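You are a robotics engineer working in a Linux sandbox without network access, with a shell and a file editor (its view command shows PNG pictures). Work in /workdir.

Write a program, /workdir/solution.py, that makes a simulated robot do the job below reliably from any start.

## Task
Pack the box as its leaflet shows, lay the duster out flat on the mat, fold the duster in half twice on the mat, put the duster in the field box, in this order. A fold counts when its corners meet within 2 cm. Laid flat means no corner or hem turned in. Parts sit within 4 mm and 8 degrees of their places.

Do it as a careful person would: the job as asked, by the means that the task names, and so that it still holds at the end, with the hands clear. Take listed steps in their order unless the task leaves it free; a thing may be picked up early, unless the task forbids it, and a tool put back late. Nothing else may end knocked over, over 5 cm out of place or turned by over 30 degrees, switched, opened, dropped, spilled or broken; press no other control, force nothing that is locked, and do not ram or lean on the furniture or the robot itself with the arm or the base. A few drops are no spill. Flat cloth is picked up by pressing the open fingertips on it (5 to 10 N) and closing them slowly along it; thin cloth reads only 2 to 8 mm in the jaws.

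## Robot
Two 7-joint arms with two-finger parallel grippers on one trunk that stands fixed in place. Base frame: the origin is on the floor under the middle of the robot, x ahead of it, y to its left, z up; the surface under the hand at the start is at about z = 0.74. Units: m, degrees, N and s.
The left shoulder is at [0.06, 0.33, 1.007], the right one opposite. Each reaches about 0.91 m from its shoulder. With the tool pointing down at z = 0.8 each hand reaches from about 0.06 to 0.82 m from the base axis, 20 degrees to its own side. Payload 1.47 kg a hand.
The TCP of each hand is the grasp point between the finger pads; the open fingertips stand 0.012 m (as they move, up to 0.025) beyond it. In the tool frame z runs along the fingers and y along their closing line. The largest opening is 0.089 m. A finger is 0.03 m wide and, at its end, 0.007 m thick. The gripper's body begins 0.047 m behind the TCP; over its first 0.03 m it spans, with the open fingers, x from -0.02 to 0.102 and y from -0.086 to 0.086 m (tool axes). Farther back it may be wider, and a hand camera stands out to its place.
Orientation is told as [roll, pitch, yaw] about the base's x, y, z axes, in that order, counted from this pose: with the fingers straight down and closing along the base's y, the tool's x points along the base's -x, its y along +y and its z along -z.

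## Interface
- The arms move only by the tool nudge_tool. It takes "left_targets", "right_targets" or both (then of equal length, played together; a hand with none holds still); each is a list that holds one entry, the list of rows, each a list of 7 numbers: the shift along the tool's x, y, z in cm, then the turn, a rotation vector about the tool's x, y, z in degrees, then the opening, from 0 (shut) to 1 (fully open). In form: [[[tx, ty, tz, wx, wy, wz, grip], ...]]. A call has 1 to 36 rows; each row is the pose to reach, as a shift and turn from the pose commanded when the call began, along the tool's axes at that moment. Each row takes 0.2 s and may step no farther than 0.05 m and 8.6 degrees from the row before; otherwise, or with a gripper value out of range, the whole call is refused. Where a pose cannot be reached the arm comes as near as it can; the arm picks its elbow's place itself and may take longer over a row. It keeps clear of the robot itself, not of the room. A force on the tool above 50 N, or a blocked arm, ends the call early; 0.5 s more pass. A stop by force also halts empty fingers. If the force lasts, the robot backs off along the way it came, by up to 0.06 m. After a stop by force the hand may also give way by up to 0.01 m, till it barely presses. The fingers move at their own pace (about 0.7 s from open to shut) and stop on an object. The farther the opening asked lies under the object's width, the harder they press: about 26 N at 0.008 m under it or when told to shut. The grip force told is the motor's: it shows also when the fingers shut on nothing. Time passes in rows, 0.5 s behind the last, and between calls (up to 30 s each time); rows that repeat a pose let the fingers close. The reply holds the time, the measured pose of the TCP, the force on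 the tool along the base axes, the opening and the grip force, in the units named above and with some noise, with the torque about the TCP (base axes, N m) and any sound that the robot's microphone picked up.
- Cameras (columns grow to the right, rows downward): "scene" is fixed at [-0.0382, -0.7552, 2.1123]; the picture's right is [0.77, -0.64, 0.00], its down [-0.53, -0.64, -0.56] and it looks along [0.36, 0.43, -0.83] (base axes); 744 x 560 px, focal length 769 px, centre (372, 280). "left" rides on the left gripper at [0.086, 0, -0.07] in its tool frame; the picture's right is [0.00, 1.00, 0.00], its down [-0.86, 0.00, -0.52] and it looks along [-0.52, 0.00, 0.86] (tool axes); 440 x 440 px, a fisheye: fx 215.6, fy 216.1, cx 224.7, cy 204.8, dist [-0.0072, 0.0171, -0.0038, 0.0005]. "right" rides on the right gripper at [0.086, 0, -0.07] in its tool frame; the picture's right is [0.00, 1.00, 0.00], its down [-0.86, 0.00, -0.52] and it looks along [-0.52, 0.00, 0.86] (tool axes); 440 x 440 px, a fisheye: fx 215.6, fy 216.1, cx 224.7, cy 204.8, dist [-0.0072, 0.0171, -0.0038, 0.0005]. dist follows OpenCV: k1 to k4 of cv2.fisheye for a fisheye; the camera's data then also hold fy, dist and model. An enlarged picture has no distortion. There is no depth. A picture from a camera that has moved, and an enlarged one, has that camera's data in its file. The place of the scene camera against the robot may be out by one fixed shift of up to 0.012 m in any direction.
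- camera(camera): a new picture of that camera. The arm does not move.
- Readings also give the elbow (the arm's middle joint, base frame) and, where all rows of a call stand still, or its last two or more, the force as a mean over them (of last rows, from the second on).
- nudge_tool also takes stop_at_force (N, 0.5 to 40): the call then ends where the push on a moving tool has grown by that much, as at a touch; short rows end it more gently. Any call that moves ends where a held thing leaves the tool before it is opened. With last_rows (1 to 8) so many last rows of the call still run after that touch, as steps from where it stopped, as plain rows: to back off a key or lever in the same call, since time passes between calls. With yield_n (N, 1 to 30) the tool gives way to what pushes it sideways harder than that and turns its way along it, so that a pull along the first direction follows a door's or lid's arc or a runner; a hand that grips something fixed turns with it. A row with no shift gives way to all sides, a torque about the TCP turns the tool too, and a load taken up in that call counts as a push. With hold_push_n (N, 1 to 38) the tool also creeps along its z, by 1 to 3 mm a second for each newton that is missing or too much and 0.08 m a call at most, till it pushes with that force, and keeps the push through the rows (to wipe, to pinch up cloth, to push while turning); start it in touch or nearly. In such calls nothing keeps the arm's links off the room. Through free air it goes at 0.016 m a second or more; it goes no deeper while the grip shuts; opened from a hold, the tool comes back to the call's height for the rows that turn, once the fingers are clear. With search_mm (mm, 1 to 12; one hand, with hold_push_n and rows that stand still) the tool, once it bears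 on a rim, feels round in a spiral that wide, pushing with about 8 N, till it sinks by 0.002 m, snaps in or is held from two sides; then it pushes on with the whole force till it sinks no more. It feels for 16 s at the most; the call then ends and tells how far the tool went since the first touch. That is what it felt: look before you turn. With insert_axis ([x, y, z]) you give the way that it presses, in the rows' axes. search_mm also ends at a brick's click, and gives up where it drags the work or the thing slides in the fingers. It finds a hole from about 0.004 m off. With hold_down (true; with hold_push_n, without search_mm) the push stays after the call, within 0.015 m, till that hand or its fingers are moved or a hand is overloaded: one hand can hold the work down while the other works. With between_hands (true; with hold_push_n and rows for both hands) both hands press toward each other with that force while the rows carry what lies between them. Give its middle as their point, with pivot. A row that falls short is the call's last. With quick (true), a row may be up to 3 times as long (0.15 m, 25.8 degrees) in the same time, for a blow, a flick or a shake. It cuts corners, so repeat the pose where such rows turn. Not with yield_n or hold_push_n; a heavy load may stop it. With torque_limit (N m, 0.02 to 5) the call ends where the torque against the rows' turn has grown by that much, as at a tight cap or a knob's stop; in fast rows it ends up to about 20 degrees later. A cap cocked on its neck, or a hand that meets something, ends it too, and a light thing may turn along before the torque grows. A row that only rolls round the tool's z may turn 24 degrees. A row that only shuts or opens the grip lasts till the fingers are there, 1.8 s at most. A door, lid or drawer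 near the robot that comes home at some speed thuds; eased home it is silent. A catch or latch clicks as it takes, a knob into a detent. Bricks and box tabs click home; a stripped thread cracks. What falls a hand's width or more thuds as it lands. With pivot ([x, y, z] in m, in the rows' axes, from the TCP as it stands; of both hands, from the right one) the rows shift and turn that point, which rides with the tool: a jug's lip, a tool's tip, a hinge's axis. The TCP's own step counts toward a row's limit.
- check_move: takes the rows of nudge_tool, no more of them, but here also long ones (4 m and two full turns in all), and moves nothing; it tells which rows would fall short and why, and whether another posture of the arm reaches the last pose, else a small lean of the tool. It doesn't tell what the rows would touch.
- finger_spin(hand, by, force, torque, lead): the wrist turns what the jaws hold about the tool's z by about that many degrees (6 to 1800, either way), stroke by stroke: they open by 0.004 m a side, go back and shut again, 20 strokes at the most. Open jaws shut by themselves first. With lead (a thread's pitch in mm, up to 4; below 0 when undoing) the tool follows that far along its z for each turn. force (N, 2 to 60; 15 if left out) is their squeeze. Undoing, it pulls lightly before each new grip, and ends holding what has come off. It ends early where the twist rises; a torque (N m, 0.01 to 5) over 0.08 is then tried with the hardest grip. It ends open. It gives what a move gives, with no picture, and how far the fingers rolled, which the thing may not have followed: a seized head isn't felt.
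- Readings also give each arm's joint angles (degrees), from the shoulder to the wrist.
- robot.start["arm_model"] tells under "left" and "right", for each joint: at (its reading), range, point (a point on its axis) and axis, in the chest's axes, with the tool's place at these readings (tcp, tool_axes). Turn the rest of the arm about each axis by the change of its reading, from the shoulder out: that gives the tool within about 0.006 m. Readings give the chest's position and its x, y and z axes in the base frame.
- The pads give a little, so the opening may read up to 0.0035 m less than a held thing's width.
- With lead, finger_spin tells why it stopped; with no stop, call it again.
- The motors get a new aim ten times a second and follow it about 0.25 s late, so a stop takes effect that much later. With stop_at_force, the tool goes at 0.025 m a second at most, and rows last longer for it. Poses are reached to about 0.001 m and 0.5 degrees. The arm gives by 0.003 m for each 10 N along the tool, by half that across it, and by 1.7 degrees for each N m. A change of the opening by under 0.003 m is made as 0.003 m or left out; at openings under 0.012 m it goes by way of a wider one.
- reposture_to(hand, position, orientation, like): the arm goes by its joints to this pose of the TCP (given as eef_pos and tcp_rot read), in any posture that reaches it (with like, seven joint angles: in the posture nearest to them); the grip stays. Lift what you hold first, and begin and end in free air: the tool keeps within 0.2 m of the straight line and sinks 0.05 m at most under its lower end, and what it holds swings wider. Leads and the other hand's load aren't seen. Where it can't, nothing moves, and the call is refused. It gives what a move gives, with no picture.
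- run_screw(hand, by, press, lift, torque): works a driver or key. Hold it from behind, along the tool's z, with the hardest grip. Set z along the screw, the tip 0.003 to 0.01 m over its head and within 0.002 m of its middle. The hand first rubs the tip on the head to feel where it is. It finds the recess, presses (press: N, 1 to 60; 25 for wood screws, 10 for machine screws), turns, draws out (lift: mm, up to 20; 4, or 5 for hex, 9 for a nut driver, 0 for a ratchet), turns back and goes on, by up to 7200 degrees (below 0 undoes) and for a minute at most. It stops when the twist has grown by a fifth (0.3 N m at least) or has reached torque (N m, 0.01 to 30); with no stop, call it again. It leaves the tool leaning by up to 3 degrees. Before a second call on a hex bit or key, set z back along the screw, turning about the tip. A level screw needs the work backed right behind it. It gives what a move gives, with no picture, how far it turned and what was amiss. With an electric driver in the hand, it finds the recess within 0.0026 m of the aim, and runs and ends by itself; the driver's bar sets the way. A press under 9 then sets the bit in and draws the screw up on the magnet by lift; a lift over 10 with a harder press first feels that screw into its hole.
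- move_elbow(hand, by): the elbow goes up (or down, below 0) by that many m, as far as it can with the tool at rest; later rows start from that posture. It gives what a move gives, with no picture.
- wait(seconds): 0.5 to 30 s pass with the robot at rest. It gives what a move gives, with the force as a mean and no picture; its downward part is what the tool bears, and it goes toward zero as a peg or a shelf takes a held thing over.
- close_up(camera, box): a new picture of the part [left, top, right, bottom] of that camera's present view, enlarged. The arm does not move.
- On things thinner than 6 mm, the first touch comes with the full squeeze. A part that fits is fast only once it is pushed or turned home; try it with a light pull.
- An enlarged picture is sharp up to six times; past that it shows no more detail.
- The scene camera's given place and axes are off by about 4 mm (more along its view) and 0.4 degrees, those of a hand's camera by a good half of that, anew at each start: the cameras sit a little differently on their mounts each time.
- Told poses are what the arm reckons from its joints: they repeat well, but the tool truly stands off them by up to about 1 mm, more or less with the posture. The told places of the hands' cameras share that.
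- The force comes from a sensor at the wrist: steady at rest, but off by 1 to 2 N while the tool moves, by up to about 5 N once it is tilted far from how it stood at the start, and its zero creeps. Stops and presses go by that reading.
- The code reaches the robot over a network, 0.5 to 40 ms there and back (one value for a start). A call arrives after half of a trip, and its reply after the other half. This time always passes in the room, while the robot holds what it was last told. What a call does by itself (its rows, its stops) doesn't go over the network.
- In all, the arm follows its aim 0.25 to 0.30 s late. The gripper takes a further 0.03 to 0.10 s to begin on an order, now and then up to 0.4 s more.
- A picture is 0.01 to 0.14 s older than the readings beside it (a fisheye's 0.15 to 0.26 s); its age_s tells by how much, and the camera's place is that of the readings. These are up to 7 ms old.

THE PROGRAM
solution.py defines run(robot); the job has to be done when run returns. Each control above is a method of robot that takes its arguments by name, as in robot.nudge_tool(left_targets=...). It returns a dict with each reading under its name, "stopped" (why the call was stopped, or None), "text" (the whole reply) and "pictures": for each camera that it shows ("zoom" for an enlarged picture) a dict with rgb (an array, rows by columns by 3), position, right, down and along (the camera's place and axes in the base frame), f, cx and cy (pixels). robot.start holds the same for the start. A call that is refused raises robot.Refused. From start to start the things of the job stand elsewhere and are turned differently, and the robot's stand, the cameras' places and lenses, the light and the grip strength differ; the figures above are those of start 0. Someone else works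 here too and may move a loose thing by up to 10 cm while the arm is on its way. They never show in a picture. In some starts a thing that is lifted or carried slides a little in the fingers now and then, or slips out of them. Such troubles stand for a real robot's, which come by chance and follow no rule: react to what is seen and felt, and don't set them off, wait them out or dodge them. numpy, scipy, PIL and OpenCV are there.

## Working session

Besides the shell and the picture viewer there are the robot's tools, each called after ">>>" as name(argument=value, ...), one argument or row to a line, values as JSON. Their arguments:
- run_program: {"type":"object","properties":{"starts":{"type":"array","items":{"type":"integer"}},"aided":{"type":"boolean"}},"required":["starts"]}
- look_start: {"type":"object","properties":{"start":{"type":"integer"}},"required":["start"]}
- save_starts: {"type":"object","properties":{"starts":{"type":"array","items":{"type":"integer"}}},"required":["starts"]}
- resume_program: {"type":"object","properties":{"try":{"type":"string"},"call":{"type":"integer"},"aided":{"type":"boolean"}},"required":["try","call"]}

Start 0 reads:
time_s: 0.0
left_eef_pos: [0.3884, 0.048, 1.0602]
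left_tcp_rot: [0.0, 0.0, 0.0]
left_force: [0.0, 0.0, 0.0]
left_torque: [0.0, 0.0, 0.0]
left_gripper_width: 0.0887
left_grip_force: 0.0
left_joint angles: [32.7, -9.1, 7.3, 111.4, 1.2, 77.7, -140.4]
left_elbow: [0.0612, 0.3221, 1.305]
right_eef_pos: [0.271, -0.6704, 1.0773]
right_tcp_rot: [0.1, -0.1, 0.1]
right_force: [0.0, 0.0, 0.0]
right_torque: [0.0, 0.0, 0.0]
right_gripper_width: 0.0887
right_grip_force: 0.1
right_joint angles: [-36.2, -16.1, -18.8, 114.5, -5.1, 80.9, 126.4]
right_elbow: [0.0228, -0.3241, 1.302]
chest position: [0.0001, -0.0, 1.0071]
chest axes: [[1.0, -0.0002, 0.0], [0.0002, 1.0, 0.0], [0.0, 0.0, 1.0]]
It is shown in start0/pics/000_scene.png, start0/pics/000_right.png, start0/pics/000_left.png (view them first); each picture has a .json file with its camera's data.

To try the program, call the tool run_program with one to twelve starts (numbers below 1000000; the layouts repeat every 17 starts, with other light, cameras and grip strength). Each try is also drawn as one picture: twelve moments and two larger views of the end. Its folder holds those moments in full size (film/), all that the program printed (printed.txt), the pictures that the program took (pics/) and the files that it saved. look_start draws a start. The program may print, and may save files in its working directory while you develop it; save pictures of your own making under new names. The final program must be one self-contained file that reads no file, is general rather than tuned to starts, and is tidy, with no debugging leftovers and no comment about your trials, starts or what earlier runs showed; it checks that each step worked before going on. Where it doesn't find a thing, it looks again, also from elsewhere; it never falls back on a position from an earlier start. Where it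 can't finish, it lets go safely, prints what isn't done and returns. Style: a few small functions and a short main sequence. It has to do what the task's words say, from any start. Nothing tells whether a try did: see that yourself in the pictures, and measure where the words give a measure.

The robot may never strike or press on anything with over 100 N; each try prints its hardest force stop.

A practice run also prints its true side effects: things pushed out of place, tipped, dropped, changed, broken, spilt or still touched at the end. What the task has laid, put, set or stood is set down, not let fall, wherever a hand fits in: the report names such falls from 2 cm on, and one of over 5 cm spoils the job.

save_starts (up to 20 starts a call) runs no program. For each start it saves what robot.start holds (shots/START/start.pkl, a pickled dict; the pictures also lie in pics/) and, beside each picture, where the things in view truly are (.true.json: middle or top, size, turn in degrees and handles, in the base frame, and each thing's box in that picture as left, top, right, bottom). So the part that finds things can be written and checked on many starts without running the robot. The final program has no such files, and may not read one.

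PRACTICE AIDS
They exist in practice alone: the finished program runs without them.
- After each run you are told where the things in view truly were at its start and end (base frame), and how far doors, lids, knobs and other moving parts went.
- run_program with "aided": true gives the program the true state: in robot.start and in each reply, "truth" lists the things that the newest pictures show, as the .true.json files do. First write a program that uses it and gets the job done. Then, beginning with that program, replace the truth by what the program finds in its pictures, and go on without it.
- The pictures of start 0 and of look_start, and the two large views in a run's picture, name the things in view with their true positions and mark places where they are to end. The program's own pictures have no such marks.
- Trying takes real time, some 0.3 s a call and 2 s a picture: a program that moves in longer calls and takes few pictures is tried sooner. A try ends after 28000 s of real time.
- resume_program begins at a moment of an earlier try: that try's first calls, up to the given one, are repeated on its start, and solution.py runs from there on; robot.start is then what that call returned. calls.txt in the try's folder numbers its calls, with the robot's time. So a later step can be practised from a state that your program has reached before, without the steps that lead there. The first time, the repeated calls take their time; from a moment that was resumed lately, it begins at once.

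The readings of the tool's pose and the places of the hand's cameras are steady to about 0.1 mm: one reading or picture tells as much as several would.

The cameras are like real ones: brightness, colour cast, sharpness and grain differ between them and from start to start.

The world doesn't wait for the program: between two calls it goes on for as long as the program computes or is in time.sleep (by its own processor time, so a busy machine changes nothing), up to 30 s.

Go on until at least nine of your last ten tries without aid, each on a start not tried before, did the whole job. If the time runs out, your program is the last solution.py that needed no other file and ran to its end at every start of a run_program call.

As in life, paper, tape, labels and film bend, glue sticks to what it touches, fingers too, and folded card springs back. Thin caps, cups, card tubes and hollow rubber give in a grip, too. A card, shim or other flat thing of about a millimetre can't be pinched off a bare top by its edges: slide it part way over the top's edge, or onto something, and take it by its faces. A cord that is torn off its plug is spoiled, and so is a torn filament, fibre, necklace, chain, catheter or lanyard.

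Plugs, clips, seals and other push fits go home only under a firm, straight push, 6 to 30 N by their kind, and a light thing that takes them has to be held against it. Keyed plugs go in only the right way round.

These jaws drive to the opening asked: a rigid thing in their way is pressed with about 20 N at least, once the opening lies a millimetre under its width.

```bash
cd /workdir; ls -laR . | head -50; cat start0/pics/*.json; nproc; free -g; python3 -c "import numpy, scipy, cv2, PIL; print(numpy.__version__, scipy.__version__, cv2.__version__, PIL.__version__)"; python3 --version; pip list 2>/dev/null
```

```text
.:
total 16
drwxr-xr-x  4 agent agent 4096 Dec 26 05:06 .
drwxr-xr-x 22 root  root  4096 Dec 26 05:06 ..
drwxr-xr-x  2 agent agent 4096 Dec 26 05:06 pics
drwxr-xr-x  3 agent agent 4096 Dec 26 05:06 start0

./pics:
total 8
drwxr-xr-x 2 agent agent 4096 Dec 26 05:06 .
drwxr-xr-x 4 agent agent 4096 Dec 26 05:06 ..

./start0:
total 12
drwxr-xr-x 3 agent agent 4096 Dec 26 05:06 .
drwxr-xr-x 4 agent agent 4096 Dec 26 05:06 ..
drwxr-xr-x 2 agent agent 4096 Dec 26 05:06 pics

./start0/pics:
total 1128
drwxr-xr-x 2 agent agent   4096 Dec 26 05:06 .
drwxr-xr-x 3 agent agent   4096 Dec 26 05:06 ..
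-rw-r--r-- 1 agent agent    272 Jan  1  1970 000_left.json
-rw-r--r-- 1 agent agent 234684 Jan  1  1970 000_left.png
-rw-r--r-- 1 agent agent    273 Jan  1  1970 000_right.json
-rw-r--r-- 1 agent agent 280717 Jan  1  1970 000_right.png
-rw-r--r-- 1 agent agent    198 Jan  1  1970 000_scene.json
-rw-r--r-- 1 agent agent 612676 Jan  1  1970 000_scene.png
{"position": [0.3022, 0.0486, 1.1312], "right": [-0.0008, 1.0, 0.0001], "down": [0.8557, 0.0006, 0.5174], "along": [0.5174, 0.0006, -0.8557], "f": 215.6, "cx": 224.7, "cy": 204.8, "fy": 216.1, "dist": [-0.0072, 0.0171, -0.0038, 0.0005], "model": "fisheye", "age_s": 0.238}{"position": [0.1854, -0.6701, 1.1475], "right": [-0.0025, 1.0, 0.0015], "down": [0.8548, 0.0013, 0.5189], "along": [0.5189, 0.0025, -0.8548], "f": 215.6, "cx": 224.7, "cy": 204.8, "fy": 216.1, "dist": [-0.0072, 0.0171, -0.0038, 0.0005], "model": "fisheye", "age_s": 0.207}{"position": [-0.0382, -0.7552, 2.1123], "right": [0.7684, -0.64, 0.0], "down": [-0.5317, -0.6383, -0.5566], "along": [0.3562, 0.4277, -0.8308], "f": 769.3, "cx": 372.0, "cy": 280.0, "age_s": 0.037}2
               total        used        free      shared  buff/cache   available
Mem:               3           0           3           0           0           3
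Swap:              0           0           0
2.3.5 1.16.1 4.12.0 12.3.0
Python 3.13.15
```

View /workdir/start0/pics/000_scene.png

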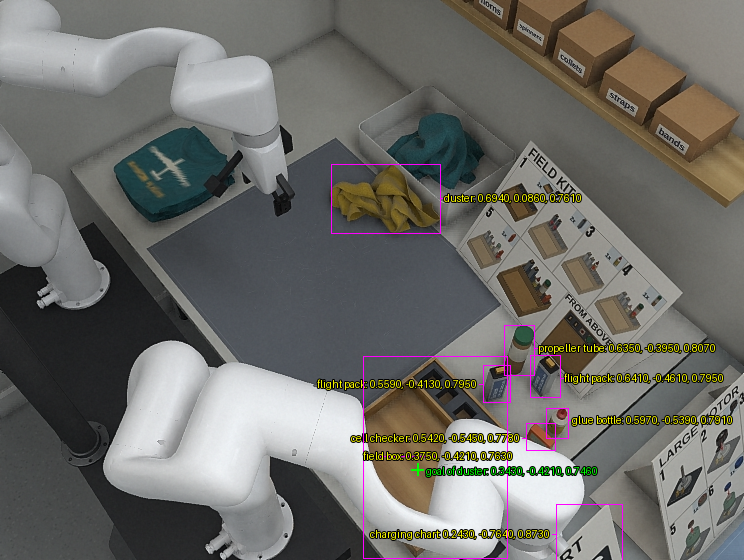

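View /workdir/start0/pics/000_left.png

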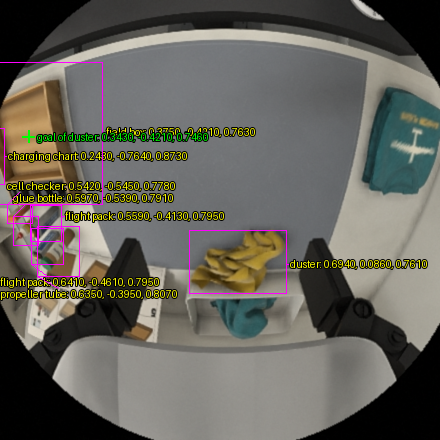

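View /workdir/start0/pics/000_right.png

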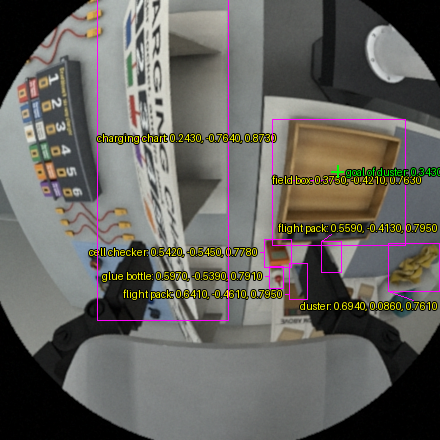

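>>> save_starts(
  starts=[0,1,2,3,4,5,6,7,8,9,10,11,12,13,14,15,16],
)

```text
shots/0: start.pkl, pics/000_scene.true.json, pics/000_right.true.json, pics/000_left.true.json
shots/1: start.pkl, pics/000_scene.true.json, pics/000_right.true.json, pics/000_left.true.json
shots/2: start.pkl, pics/000_scene.true.json, pics/000_right.true.json, pics/000_left.true.json
shots/3: start.pkl, pics/000_scene.true.json, pics/000_right.true.json, pics/000_left.true.json
shots/4: start.pkl, pics/000_scene.true.json, pics/000_right.true.json, pics/000_left.true.json
shots/5: start.pkl, pics/000_scene.true.json, pics/000_right.true.json, pics/000_left.true.json
shots/6: start.pkl, pics/000_scene.true.json, pics/000_right.true.json, pics/000_left.true.json
shots/7: start.pkl, pics/000_scene.true.json, pics/000_right.true.json, pics/000_left.true.json
shots/8: start.pkl, pics/000_scene.true.json, pics/000_right.true.json, pics/000_left.true.json
shots/9: start.pkl, pics/000_scene.true.json, pics/000_right.true.json, pics/000_left.true.json
shots/10: start.pkl, pics/000_scene.true.json, pics/000_right.true.json, pics/000_left.true.json
shots/11: start.pkl, pics/000_scene.true.json, pics/000_right.true.json, pics/000_left.true.json
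start 12: the simulator could not run this start; take another
shots/13: start.pkl, pics/000_scene.true.json, pics/000_right.true.json, pics/000_left.true.json
shots/14: start.pkl, pics/000_scene.true.json, pics/000_right.true.json, pics/000_left.true.json
shots/15: start.pkl, pics/000_scene.true.json, pics/000_right.true.json, pics/000_left.true.json
shots/16: start.pkl, pics/000_scene.true.json, pics/000_right.true.json, pics/000_left.true.json
```

```bash
cd /workdir; ls -R shots/0; cat shots/0/pics/000_scene.true.json; echo; python3 -c "
import pickle
s=pickle.load(open('shots/0/start.pkl','rb'))
for k,v in s.items():
    if k!='pictures': print(k,':',v)
for k,v in s['pictures'].items():
    print(k,{a:(b if a!='rgb' else b.shape) for a,b in v.items()})
"
```

```text
shots/0:
pics
start.pkl

shots/0/pics:
000_left.json
000_left.png
000_left.true.json
000_right.json
000_right.png
000_right.true.json
000_scene.json
000_scene.png
000_scene.true.json
{"time_s": 0.0, "things": [{"name": "flight pack", "centre": [0.559, -0.413, 0.795], "size": [0.024, 0.034, 0.111], "yaw": 65.0, "tilt": 0, "foot_top_z": [0.74, 0.851], "box": [483, 365, 510, 402]}, {"name": "flight pack", "centre": [0.641, -0.461, 0.795], "size": [0.024, 0.034, 0.111], "yaw": 174.0, "tilt": 0, "foot_top_z": [0.74, 0.851], "box": [530, 355, 560, 397]}, {"name": "glue bottle", "centre": [0.597, -0.539, 0.791], "size": [0.03, 0.03, 0.102], "yaw": -156.0, "tilt": 0, "foot_top_z": [0.74, 0.842], "box": [546, 408, 568, 438]}, {"name": "propeller tube", "centre": [0.635, -0.395, 0.807], "size": [0.036, 0.036, 0.135], "yaw": -169.0, "tilt": 0, "foot_top_z": [0.74, 0.875], "box": [504, 325, 534, 375]}, {"name": "cell checker", "centre": [0.542, -0.545, 0.778], "size": [0.016, 0.048, 0.076], "yaw": 3.0, "tilt": 0,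 "foot_top_z": [0.74, 0.816], "box": [526, 423, 555, 450]}, {"name": "duster", "centre": [0.694, 0.086, 0.761], "corners": [[0.756, -0.043, 0.77], [0.741, 0.162, 0.745], [0.618, 0.177, 0.764], [0.661, 0.01, 0.749]], "top_z": 0.81, "own_corners": [[0.65, 0.173, 0.741], [0.605, 0.092, 0.754], [0.756, -0.012, 0.8], [0.741, 0.162, 0.745]], "lies_open": 0.17, "box": [331, 164, 440, 233]}, {"name": "mat", "top": [0.482, 0.024, 0.74], "size": [0.6, 0.53], "yaw": -90.0}, {"name": "field box", "top": [0.343, -0.421, 0.746], "size": [0.242, 0.195], "yaw": -90.0}, {"name": "charging chart", "centre": [0.243, -0.764, 0.873], "size": [0.42, 0.193, 0.265], "yaw": 0.0, "tilt": 0, "foot_top_z": [0.74, 1.005], "box": [556, 504, 622, 560]}, {"name": "field box", "centre": [0.375, -0.421, 0.763], "size": [0.256, 0.272, 0.046], "yaw": -90.0, "tilt": 0, "foot_top_z": [0.74, 0.786], "box": [363, 356, 507, 558]}]}
stopped : None
text : time_s: 0.0
left_eef_pos: [0.3884, 0.048, 1.0602]
left_tcp_rot: [0.0, 0.0, 0.0]
left_force: [0.0, 0.0, 0.0]
left_torque: [0.0, 0.0, 0.0]
left_gripper_width: 0.0887
left_grip_force: 0.0
left_joint angles: [32.7, -9.1, 7.3, 111.4, 1.2, 77.7, -140.4]
left_elbow: [0.0612, 0.3221, 1.305]
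right_eef_pos: [0.271, -0.6704, 1.0773]
right_tcp_rot: [0.1, -0.1, 0.1]
right_force: [0.0, 0.0, 0.0]
right_torque: [0.0, 0.0, 0.0]
right_gripper_width: 0.0887
right_grip_force: 0.1
right_joint angles: [-36.2, -16.1, -18.8, 114.5, -5.1, 80.9, 126.4]
right_elbow: [0.0228, -0.3241, 1.302]
chest position: [0.0001, -0.0, 1.0071]
chest axes: [[1.0, -0.0002, 0.0], [0.0002, 1.0, 0.0], [0.0, 0.0, 1.0]]
time_s : 0.0
left_eef_pos : [0.3884, 0.048, 1.0602]
left_tcp_rot : [0.0, 0.0, 0.0]
left_force : [0.0, 0.0, 0.0]
left_torque : [0.0, 0.0, 0.0]
left_gripper_width : 0.0887
left_grip_force : 0.0
left_joint angles : [32.7, -9.1, 7.3, 111.4, 1.2, 77.7, -140.4]
left_elbow : [0.0612, 0.3221, 1.305]
right_eef_pos : [0.271, -0.6704, 1.0773]
right_tcp_rot : [0.1, -0.1, 0.1]
right_force : [0.0, 0.0, 0.0]
right_torque : [0.0, 0.0, 0.0]
right_gripper_width : 0.0887
right_grip_force : 0.1
right_joint angles : [-36.2, -16.1, -18.8, 114.5, -5.1, 80.9, 126.4]
right_elbow : [0.0228, -0.3241, 1.302]
chest position : [0.0001, -0.0, 1.0071]
chest axes : [[1.0, -0.0002, 0.0], [0.0002, 1.0, 0.0], [0.0, 0.0, 1.0]]
arm_model : {'left': {'at': [32.68, -9.15, 7.28, 111.42, 1.19, 77.66, -140.41], 'range': [[-175.0, 175.0], [-116.0, 118.0], [-175.0, 175.0], [-3.0, 181.0], [-175.0, 175.0], [-95.0, 178.0], [-175.0, 175.0]], 'point': [[0.06, 0.33, 0.0], [0.06, 0.33, 0.0], [0.0208, 0.3551, 0.2893], [0.0605, 0.3218, 0.2976], [0.33, 0.0966, 0.3], [0.33, 0.0966, 0.3], [0.3885, 0.0482, 0.203]], 'axis': [[0.0, 0.0, -1.0], [0.5399, 0.8417, 0.0], [0.1338, -0.0858, -0.9873], [0.6409, 0.7674, 0.0201], [-0.7525, 0.6229, 0.2138], [0.6376, 0.7703, -0.0001], [0.0001, 0.0, 1.0]], 'slides': [False, False, False, False, False, False, False], 'tcp': [0.3885, 0.0482, 0.0532], 'tool_axes': [[-1.0, 0.0005, 0.0001], [0.0005, 1.0, 0.0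], [-0.0001, 0.0, -1.0]]}, 'right': {'at': [-36.25, -16.12, -18.77, 114.49, -5.08, 80.86, 126.42], 'range': [[-175.0, 175.0], [-116.0, 118.0], [-175.0, 175.0], [-3.0, 181.0], [-175.0, 175.0], [-95.0, 178.0], [-175.0, 175.0]], 'point': [[0.06, -0.33, 0.0], [0.06, -0.33, 0.0], [-0.0056, -0.2819, 0.2815], [0.0229, -0.3238, 0.2953], [0.2257, -0.6096, 0.317], [0.2257, -0.6096, 0.317], [0.2711, -0.6706, 0.22]], 'axis': [[0.0, 0.0, 1.0], [0.5913, 0.8065, 0.0], [-0.2239, 0.1641, 0.9607], [0.8091, 0.5808, 0.0893], [0.5873, -0.7936, -0.1591], [0.804, 0.5946, 0.0019], [0.0014, 0.0013, -1.0]], 'slides': [False, False, False, False, False, False, False], 'tcp': [0.2713, -0.6704, 0.0702], 'tool_axes': [[-1.0, -0.0012, -0.0014], [-0.0012, 1.0, 0.0013], [0.0014, 0.0013, -1.0]]}}
scene {'position': array([-0.0382, -0.7552,  2.1123]), 'right': array([ 0.7684, -0.64  ,  0.    ]), 'down': array([-0.5317, -0.6383, -0.5566]), 'along': array([ 0.3562,  0.4277, -0.8308]), 'f': 769.3, 'cx': 372.0, 'cy': 280.0, 'age_s': 0.037, 'rgb': (560, 744, 3)}
right {'position': array([ 0.1854, -0.6701,  1.1475]), 'right': array([-0.0025,  1.    ,  0.0015]), 'down': array([0.8548, 0.0013, 0.5189]), 'along': array([ 0.5189,  0.0025, -0.8548]), 'f': 215.6, 'cx': 224.7, 'cy': 204.8, 'fy': 216.1, 'dist': array([-0.0072,  0.0171, -0.0038,  0.0005]), 'model': 'fisheye', 'age_s': 0.207, 'rgb': (440, 440, 3)}
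left {'position': array([0.3022, 0.0486, 1.1312]), 'right': array([-8.e-04,  1.e+00,  1.e-04]), 'down': array([8.557e-01, 6.000e-04, 5.174e-01]), 'along': array([ 5.174e-01,  6.000e-04, -8.557e-01]), 'f': 215.6, 'cx': 224.7, 'cy': 204.8, 'fy': 216.1, 'dist': array([-0.0072,  0.0171, -0.0038,  0.0005]), 'model': 'fisheye', 'age_s': 0.238, 'rgb': (440, 440, 3)}
```

```bash
cd /workdir; mkdir -p tmp; python3 -c "
from PIL import Image
import glob
ids=[0,1,2,3,4,5,6,7,8,9,10,11,13,14,15,16]
for g in range(4):
    im=Image.new('RGB',(744*2,560*2))
    for i,s in enumerate(ids[g*4:g*4+4]):
        im.paste(Image.open(f'shots/{s}/pics/000_scene.png'),((i%2)*744,(i//2)*560))
    im.save(f'tmp/scenes{g}.png')
"
```

```text
(no output)
```

View /workdir/tmp/scenes0.png

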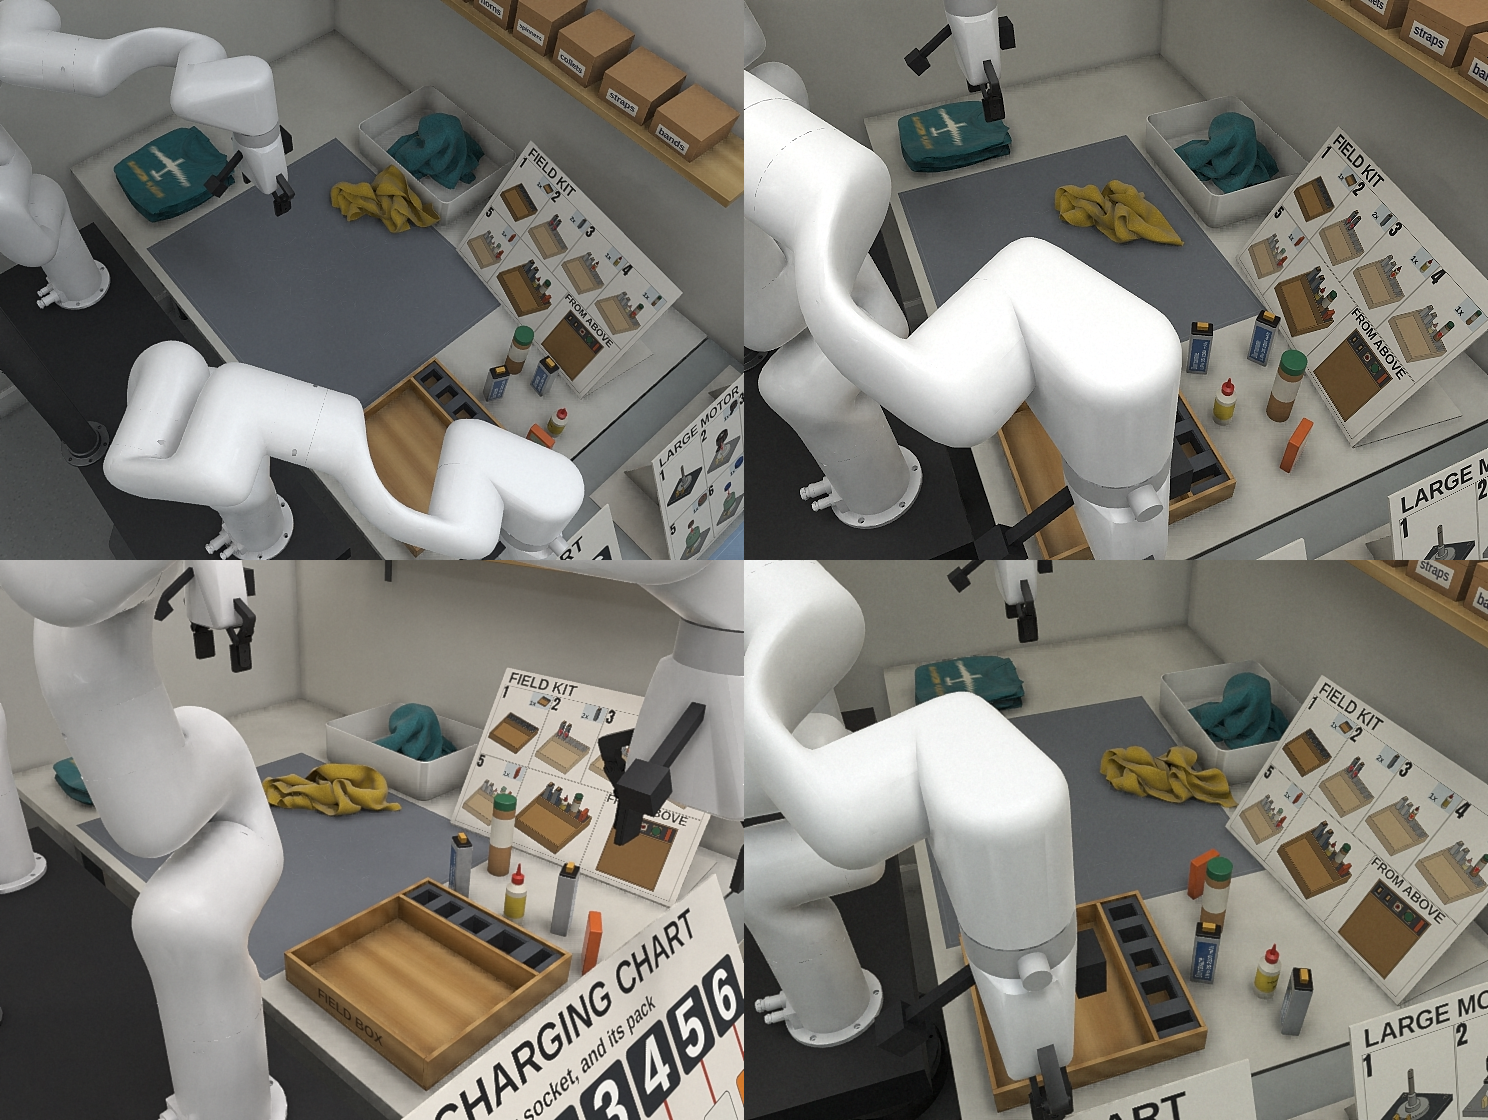

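View /workdir/tmp/scenes1.png

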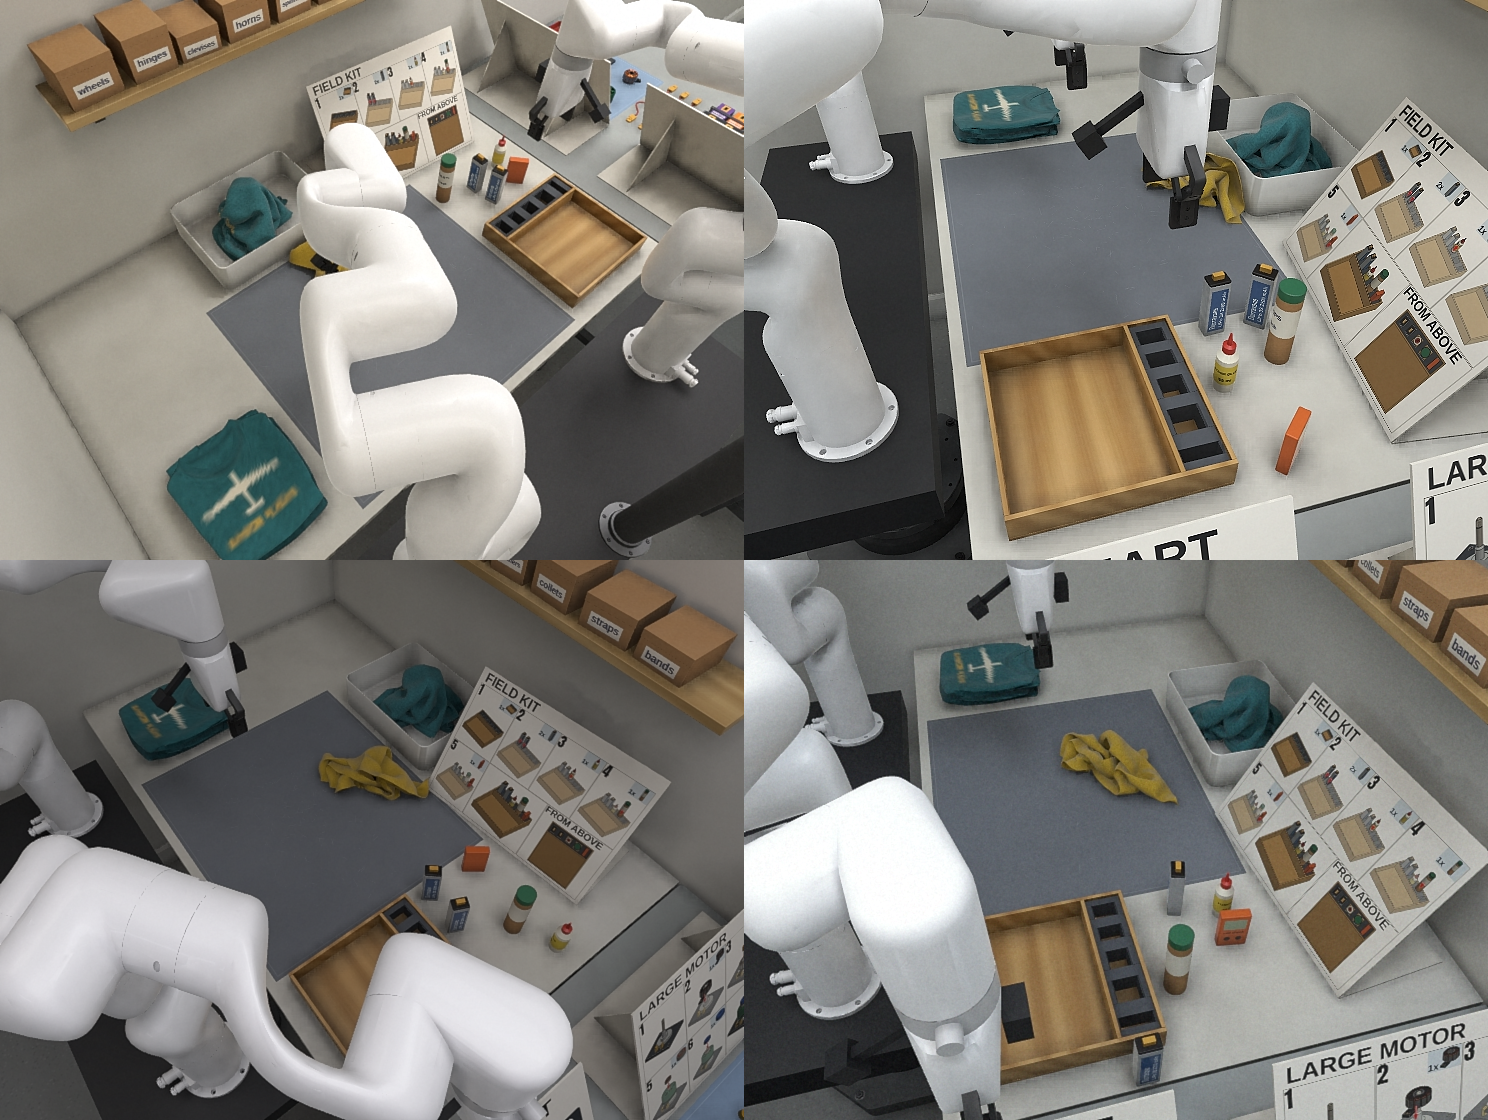

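View /workdir/tmp/scenes2.png

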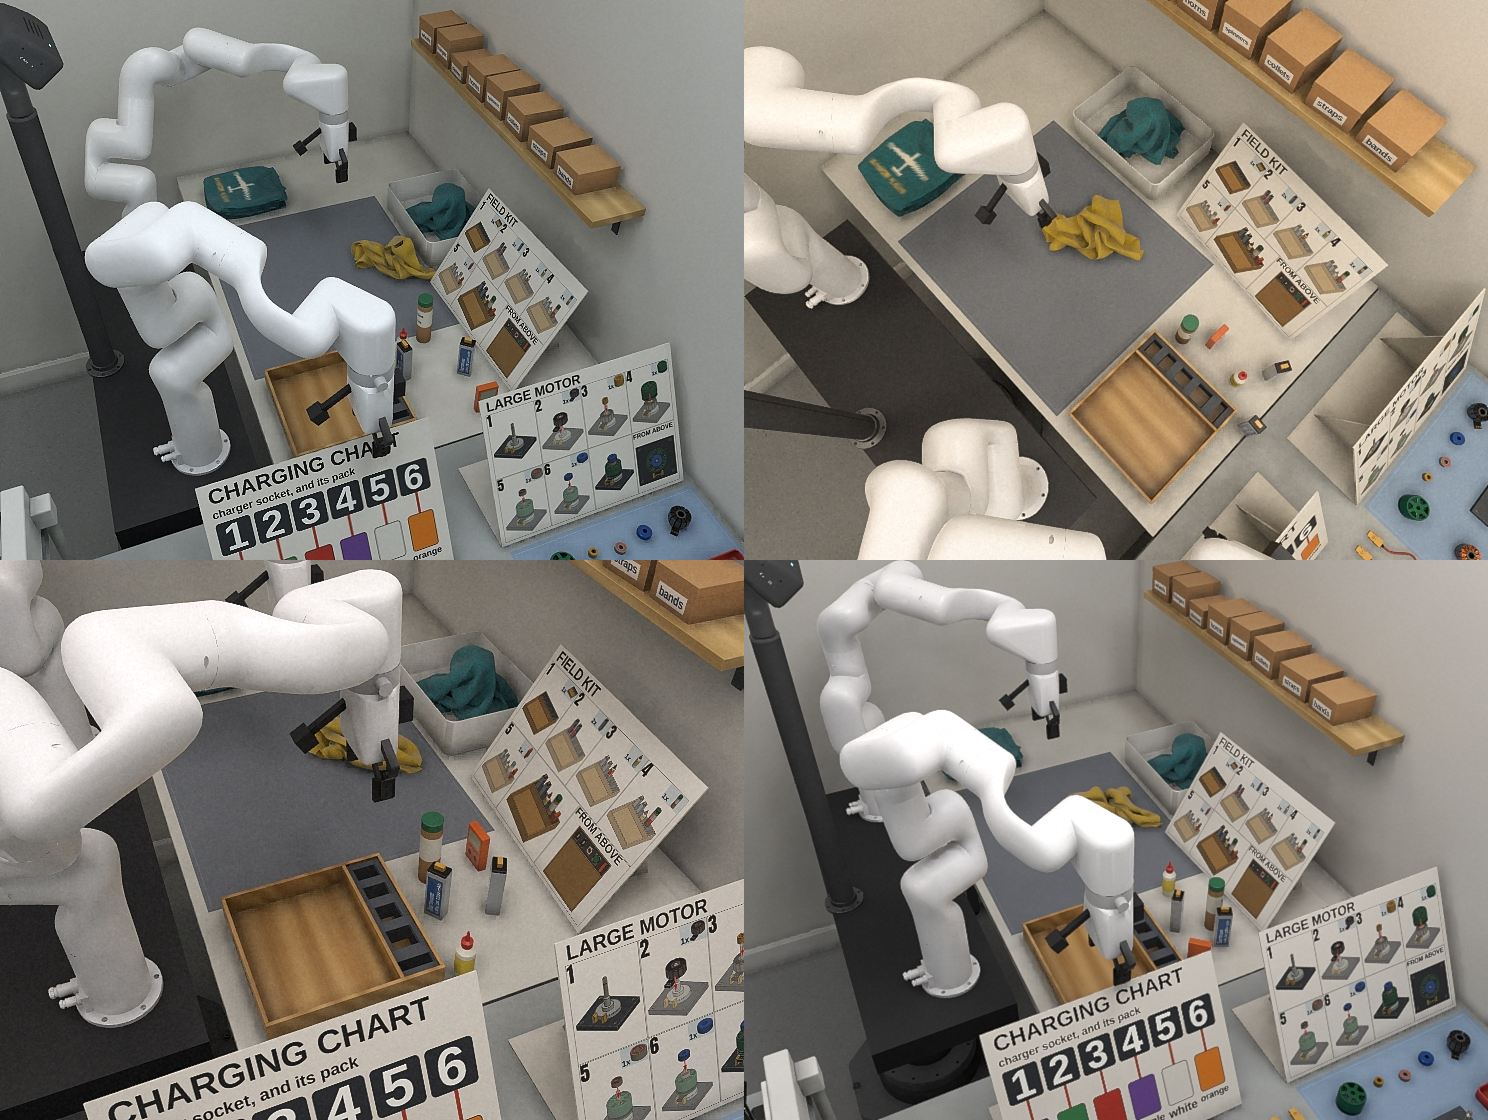

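View /workdir/tmp/scenes3.png

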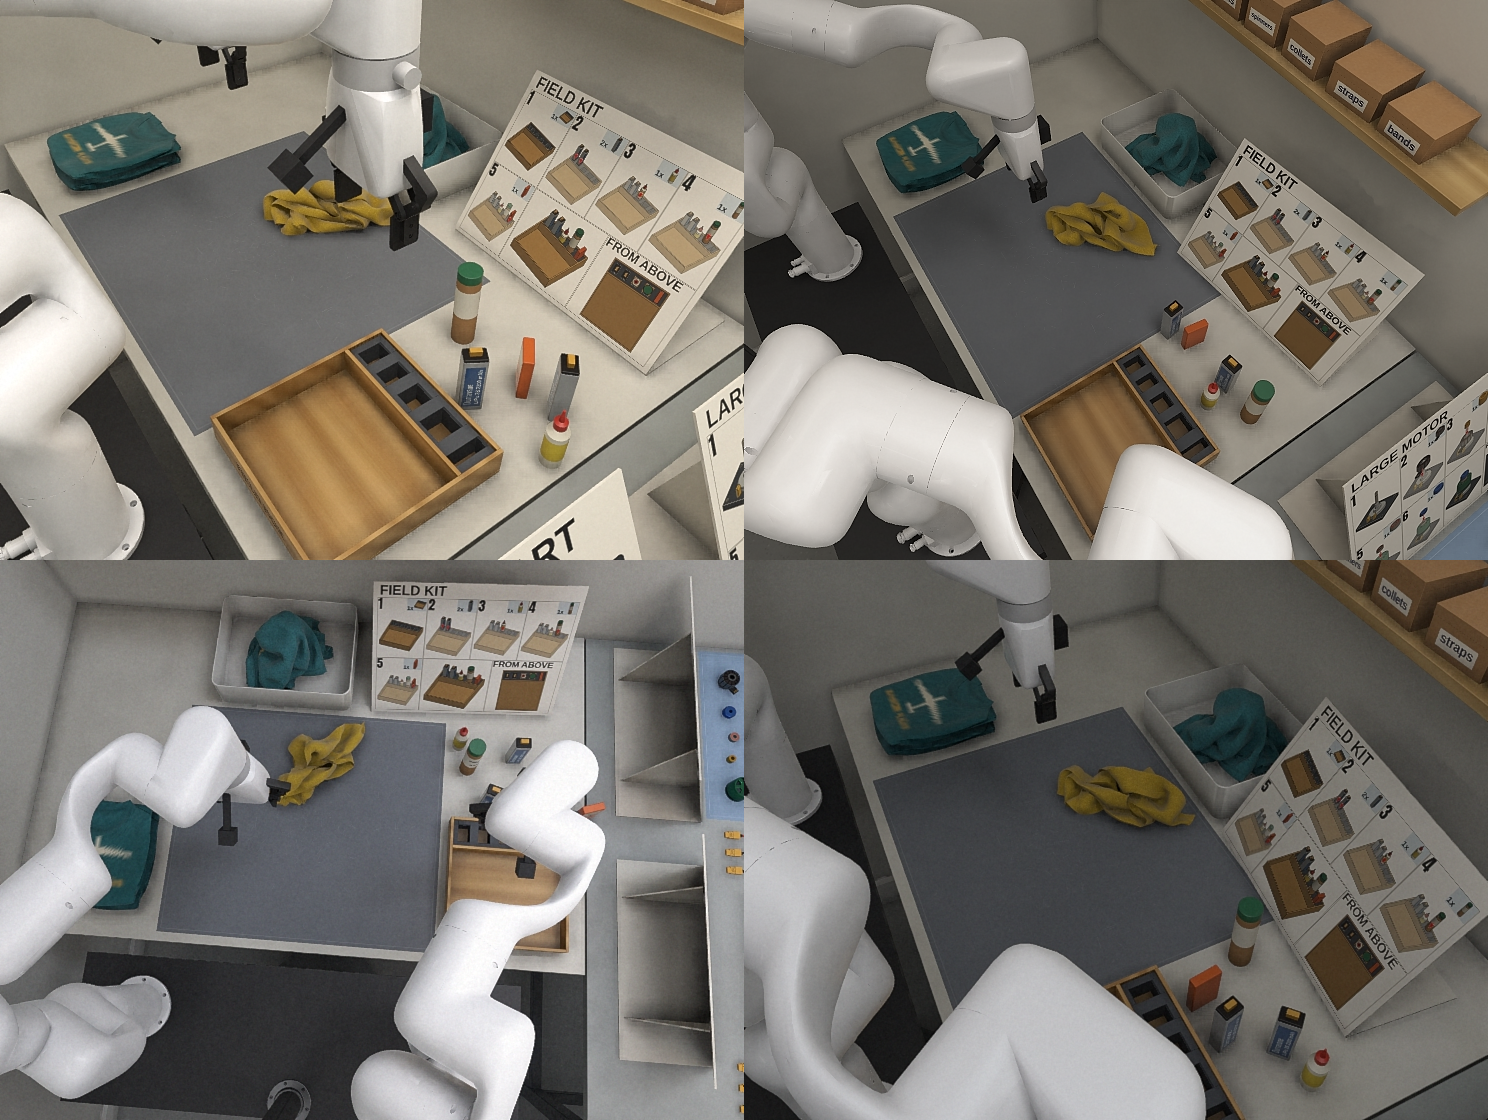

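```bash
cd /workdir; python3 -c "
import pickle,json
import numpy as np
for s in [0,1,2,3,4,5,6,7,8,9,10,11,13,14,15,16]:
    st=pickle.load(open(f'shots/{s}/start.pkl','rb'))
    th={}
    seen=[]
    for c in ['scene','left','right']:
        for t in json.load(open(f'shots/{s}/pics/000_{c}.true.json'))['things']:
            t.pop('box',None)
            if t not in seen: seen.append(t)
    p=st['pictures']['scene']
    print('==',s,st['left_eef_pos'],st['right_eef_pos'],st['chest position'],'cam',p['position'],p['f'], st['arm_model']['left']['point'][0])
    print('  ',' | '.join(f\"{t['name']} {t.get('centre',t.get('top'))} {t.get('yaw')}\" for t in seen))
"
```

```text
== 0 [0.3884, 0.048, 1.0602] [0.271, -0.6704, 1.0773] [0.0001, -0.0, 1.0071] cam [-0.0382 -0.7552  2.1123] 769.3 [0.06, 0.33, 0.0]
   flight pack [0.559, -0.413, 0.795] 65.0 | flight pack [0.641, -0.461, 0.795] 174.0 | glue bottle [0.597, -0.539, 0.791] -156.0 | propeller tube [0.635, -0.395, 0.807] -169.0 | cell checker [0.542, -0.545, 0.778] 3.0 | duster [0.694, 0.086, 0.761] None | mat [0.482, 0.024, 0.74] -90.0 | field box [0.343, -0.421, 0.746] -90.0 | charging chart [0.243, -0.764, 0.873] 0.0 | field box [0.375, -0.421, 0.763] -90.0
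== 1 [0.3838, 0.0784, 1.0568] [0.2825, -0.6628, 1.0552] [-0.0, 0.0002, 1.0069] cam [ 0.183  -0.8722  1.6182] 665.5 [0.06, 0.33, 0.0]
   flight pack [0.572, -0.334, 0.795] -120.0 | flight pack [0.675, -0.358, 0.795] 35.0 | glue bottle [0.562, -0.432, 0.791] 102.0 | propeller tube [0.646, -0.458, 0.807] 151.0 | cell checker [0.619, -0.533, 0.778] 120.0 | duster [0.592, 0.066, 0.761] None | mat [0.482, 0.024, 0.74] -90.0 | field box [0.343, -0.421, 0.746] -90.0 | charging chart [0.243, -0.764, 0.873] 0.0 | field box [0.375, -0.421, 0.763] -90.0
== 2 [0.376, 0.1119, 1.0876] [0.3361, -0.6201, 1.0821] [0.0, 0.0, 1.007] cam [-0.1819 -0.8214  1.3577] 718.4 [0.06, 0.33, 0.0]
   flight pack [0.556, -0.217, 0.795] -31.0 | flight pack [0.603, -0.375, 0.795] -69.0 | glue bottle [0.565, -0.317, 0.791] 136.0 | propeller tube [0.665, -0.21, 0.807] 82.0 | cell checker [0.558, -0.449, 0.778] 124.0 | duster [0.619, 0.193, 0.762] None | mat [0.482, 0.124, 0.74] -90.0 | field box [0.343, -0.321, 0.746] -90.0 | charging chart [0.243, -0.664, 0.873] 0.0 | field box [0.375, -0.321, 0.763] -90.0
== 3 [0.4474, 0.119, 1.0442] [0.2813, -0.6639, 1.0321] [0.0, -0.0001, 1.007] cam [ 0.2478 -0.9566  1.529 ] 683.8 [0.06, 0.33, 0.0]
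   flight pack [0.554, -0.442, 0.795] -119.0 | flight pack [0.633, -0.552, 0.795] -25.0 | glue bottle [0.626, -0.492, 0.791] 41.0 | propeller tube [0.604, -0.364, 0.807] 176.0 | cell checker [0.622, -0.287, 0.778] -72.0 | duster [0.666, 0.005, 0.762] None | mat [0.482, 0.024, 0.74] -90.0 | field box [0.344, -0.421, 0.746] -90.0 | charging chart [0.243, -0.764, 0.873] 0.0 | field box [0.375, -0.421, 0.763] -90.0 | folded teal t-shirt [0.378, 0.461, 0.771] -89.0
== 4 [0.5027, 0.1023, 0.9881] [0.5021, -0.4265, 1.0113] [-0.0, 0.0, 1.007] cam [0.0412 0.4798 1.7822] 561.2 [0.06, 0.33, 0.0]
   flight pack [0.573, -0.399, 0.795] -76.0 | flight pack [0.629, -0.392, 0.795] -90.0 | glue bottle [0.649, -0.498, 0.791] 60.0 | propeller tube [0.657, -0.307, 0.807] -171.0 | cell checker [0.582, -0.488, 0.778] 131.0 | duster [0.688, 0.021, 0.763] None | mat [0.482, 0.024, 0.74] -90.0 | field box [0.343, -0.421, 0.746] -90.0 | field box [0.375, -0.421, 0.763] -90.0 | field box leaflet [0.861, -0.318, 0.873] -95.0 | teal t-shirt [0.881, 0.114, 0.779] None | laundry tub [0.872, 0.104, 0.782] -90.0 | folded teal t-shirt [0.378, 0.461, 0.771] -89.0 | folded teal t-shirt [0.376, 0.453, 0.75] -91.0
== 5 [0.457, 0.0735, 1.01] [0.4858, -0.3331, 1.0235] [-0.0, 0.0, 1.0069] cam [ 0.2637 -0.9096  1.4285] 638.0 [0.06, 0.33, 0.0]
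   flight pack [0.581, -0.298, 0.795] -87.0 | flight pack [0.652, -0.301, 0.795] -133.0 | glue bottle [0.556, -0.403, 0.791] -24.0 | propeller tube [0.652, -0.373, 0.807] -107.0 | cell checker [0.589, -0.534, 0.778] 133.0 | duster [0.691, 0.079, 0.762] None | mat [0.482, 0.024, 0.74] -90.0 | field box [0.343, -0.421, 0.746] -90.0 | field box [0.375, -0.421, 0.763] -90.0 | field box leaflet [0.847, -0.354, 0.873] -98.0
== 6 [0.3834, 0.0788, 1.0543] [0.2877, -0.6594, 1.0959] [-0.0, -0.0001, 1.007] cam [ 0.1383 -0.6928  1.7702] 571.2 [0.06, 0.33, 0.0]
   flight pack [0.563, -0.31, 0.795] 49.0 | flight pack [0.556, -0.393, 0.795] 65.0 | glue bottle [0.686, -0.542, 0.791] -160.0 | propeller tube [0.649, -0.461, 0.807] 117.0 | cell checker [0.677, -0.316, 0.778] -128.0 | duster [0.652, 0.01, 0.763] None | mat [0.482, 0.024, 0.74] -90.0 | field box [0.343, -0.421, 0.746] -90.0 | charging chart [0.243, -0.764, 0.873] 0.0 | field box [0.375, -0.421, 0.763] -90.0
== 7 [0.4572, 0.0716, 1.0309] [0.2818, -0.6636, 1.0288] [-0.0001, 0.0001, 1.0071] cam [ 0.3421 -0.9234  1.5971] 632.8 [0.06, 0.33, 0.0]
   flight pack [0.472, -0.585, 0.795] -90.0 | flight pack [0.597, -0.318, 0.795] 163.0 | glue bottle [0.671, -0.346, 0.791] 14.0 | propeller tube [0.554, -0.459, 0.807] 107.0 | cell checker [0.664, -0.404, 0.778] 81.0 | duster [0.58, 0.056, 0.76] None | mat [0.482, 0.024, 0.74] -90.0 | field box [0.343, -0.421, 0.746] -90.0 | charging chart [0.243, -0.764, 0.873] 0.0 | field box [0.375, -0.421, 0.763] -90.0
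== 8 [0.5693, 0.2475, 0.987] [0.3399, -0.6161, 1.0305] [0.0001, -0.0, 1.0068] cam [ 0.0387 -1.3932  2.0951] 769.3 [0.06, 0.33, 0.0]
   flight pack [0.686, -0.327, 0.795] -131.0 | flight pack [0.547, -0.287, 0.795] 8.0 | glue bottle [0.567, -0.233, 0.791] 123.0 | propeller tube [0.64, -0.191, 0.807] -92.0 | cell checker [0.679, -0.441, 0.778] 87.0 | duster [0.673, 0.103, 0.763] None | mat [0.482, 0.124, 0.74] -90.0 | field box [0.343, -0.321, 0.746] -90.0 | charging chart [0.243, -0.664, 0.873] 0.0 | teal t-shirt [0.881, 0.214, 0.779] None | laundry tub [0.872, 0.204, 0.782] -90.0 | field box [0.375, -0.321, 0.763] -90.0 | folded teal t-shirt [0.378, 0.561, 0.771] -89.0 | folded teal t-shirt [0.376, 0.553, 0.75] -91.0 | carton of clevises [0.937, 0.216, 1.224] -93.0 | carton of hinges [0.937, 0.305, 1.239] -91.0
== 9 [0.4605, 0.0373, 1.0008] [0.267, -0.6727, 1.0862] [0.0001, -0.0001, 1.007] cam [ 0.2352 -0.4359  1.9484] 518.0 [0.06, 0.33, 0.0]
   flight pack [0.635, -0.551, 0.795] 59.0 | flight pack [0.504, -0.59, 0.795] -6.0 | glue bottle [0.565, -0.504, 0.791] -115.0 | propeller tube [0.555, -0.348, 0.807] 18.0 | cell checker [0.601, -0.406, 0.778] 90.0 | duster [0.575, 0.004, 0.76] None | mat [0.482, 0.024, 0.74] -90.0 | field box [0.343, -0.421, 0.746] -90.0 | charging chart [0.243, -0.764, 0.873] 0.0 | field box [0.375, -0.421, 0.763] -90.0
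== 10 [0.482, 0.0844, 1.0217] [0.4683, -0.3082, 1.0197] [0.0, 0.0001, 1.0072] cam [ 0.1457 -1.092   1.6932] 769.3 [0.06, 0.33, 0.0]
   flight pack [0.562, -0.365, 0.795] 36.0 | flight pack [0.653, -0.39, 0.795] -30.0 | glue bottle [0.546, -0.492, 0.791] 172.0 | propeller tube [0.584, -0.287, 0.807] -164.0 | cell checker [0.676, -0.285, 0.778] 1.0 | duster [0.607, 0.083, 0.761] None | mat [0.482, 0.074, 0.74] -90.0 | field box [0.343, -0.371, 0.746] -90.0 | field box [0.375, -0.371, 0.763] -90.0 | field box leaflet [0.858, -0.288, 0.873] -93.0
== 11 [0.457, 0.0766, 1.0395] [0.2776, -0.6659, 1.0257] [-0.0, -0.0, 1.007] cam [-0.0989 -1.4645  2.0037] 769.3 [0.06, 0.33, 0.0]
   flight pack [0.565, -0.413, 0.795] 140.0 | flight pack [0.63, -0.5, 0.795] -115.0 | glue bottle [0.603, -0.306, 0.791] 177.0 | propeller tube [0.642, -0.443, 0.807] 72.0 | cell checker [0.551, -0.535, 0.778] -132.0 | duster [0.612, 0.044, 0.761] None | mat [0.482, 0.024, 0.74] -90.0 | field box [0.343, -0.421, 0.746] -90.0 | charging chart [0.243, -0.764, 0.873] 0.0 | field box [0.375, -0.421, 0.763] -90.0
== 13 [0.4939, 0.1059, 1.0368] [0.429, -0.3903, 1.0892] [0.0, 0.0, 1.0069] cam [ 0.0951 -0.8505  1.4994] 687.9 [0.06, 0.33, 0.0]
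   flight pack [0.55, -0.445, 0.795] -122.0 | flight pack [0.637, -0.526, 0.795] -45.0 | glue bottle [0.576, -0.573, 0.791] 91.0 | propeller tube [0.627, -0.343, 0.807] 84.0 | cell checker [0.632, -0.464, 0.778] -45.0 | duster [0.625, 0.031, 0.759] None | mat [0.482, 0.024, 0.74] -90.0 | field box [0.344, -0.421, 0.746] -90.0 | field box [0.375, -0.421, 0.763] -90.0
== 14 [0.4572, 0.0754, 1.0041] [0.3115, -0.6416, 1.066] [0.0002, 0.0, 1.0069] cam [ 0.183  -0.6391  1.8174] 573.1 [0.06, 0.33, 0.0]
   flight pack [0.612, -0.393, 0.795] 9.0 | flight pack [0.591, -0.238, 0.795] 98.0 | glue bottle [0.561, -0.406, 0.791] 103.0 | propeller tube [0.614, -0.47, 0.807] 176.0 | cell checker [0.616, -0.285, 0.778] -98.0 | duster [0.607, 0.072, 0.762] None | mat [0.482, 0.074, 0.74] -90.0 | field box [0.343, -0.371, 0.746] -90.0 | charging chart [0.243, -0.714, 0.873] 0.0 | field box [0.375, -0.371, 0.763] -90.0
== 15 [0.4533, 0.094, 1.0321] [0.4356, -0.3652, 1.0496] [-0.0, -0.0, 1.0069] cam [ 0.1802 -0.1445  1.9736] 563.6 [0.06, 0.33, 0.0]
   flight pack [0.558, -0.376, 0.795] 163.0 | flight pack [0.67, -0.433, 0.795] 2.0 | glue bottle [0.695, -0.307, 0.791] 88.0 | propeller tube [0.64, -0.329, 0.807] -62.0 | cell checker [0.545, -0.591, 0.778] 18.0 | duster [0.614, 0.017, 0.761] None | mat [0.482, 0.024, 0.74] -90.0 | field box [0.344, -0.421, 0.746] -90.0 | field box [0.375, -0.421, 0.763] -90.0
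== 16 [0.4838, 0.0846, 1.0233] [0.2825, -0.6626, 1.0958] [0.0001, -0.0, 1.0069] cam [ 0.2199 -0.7926  1.7139] 731.9 [0.06, 0.33, 0.0]
   flight pack [0.552, -0.423, 0.795] -77.0 | flight pack [0.62, -0.469, 0.795] 43.0 | glue bottle [0.632, -0.526, 0.791] 77.0 | propeller tube [0.649, -0.312, 0.807] 134.0 | cell checker [0.557, -0.355, 0.778] -84.0 | duster [0.622, 0.074, 0.762] None | mat [0.482, 0.024, 0.74] -90.0 | field box [0.343, -0.421, 0.746] -90.0 | charging chart [0.243, -0.764, 0.873] 0.0 | field box [0.375, -0.421, 0.763] -90.0
```

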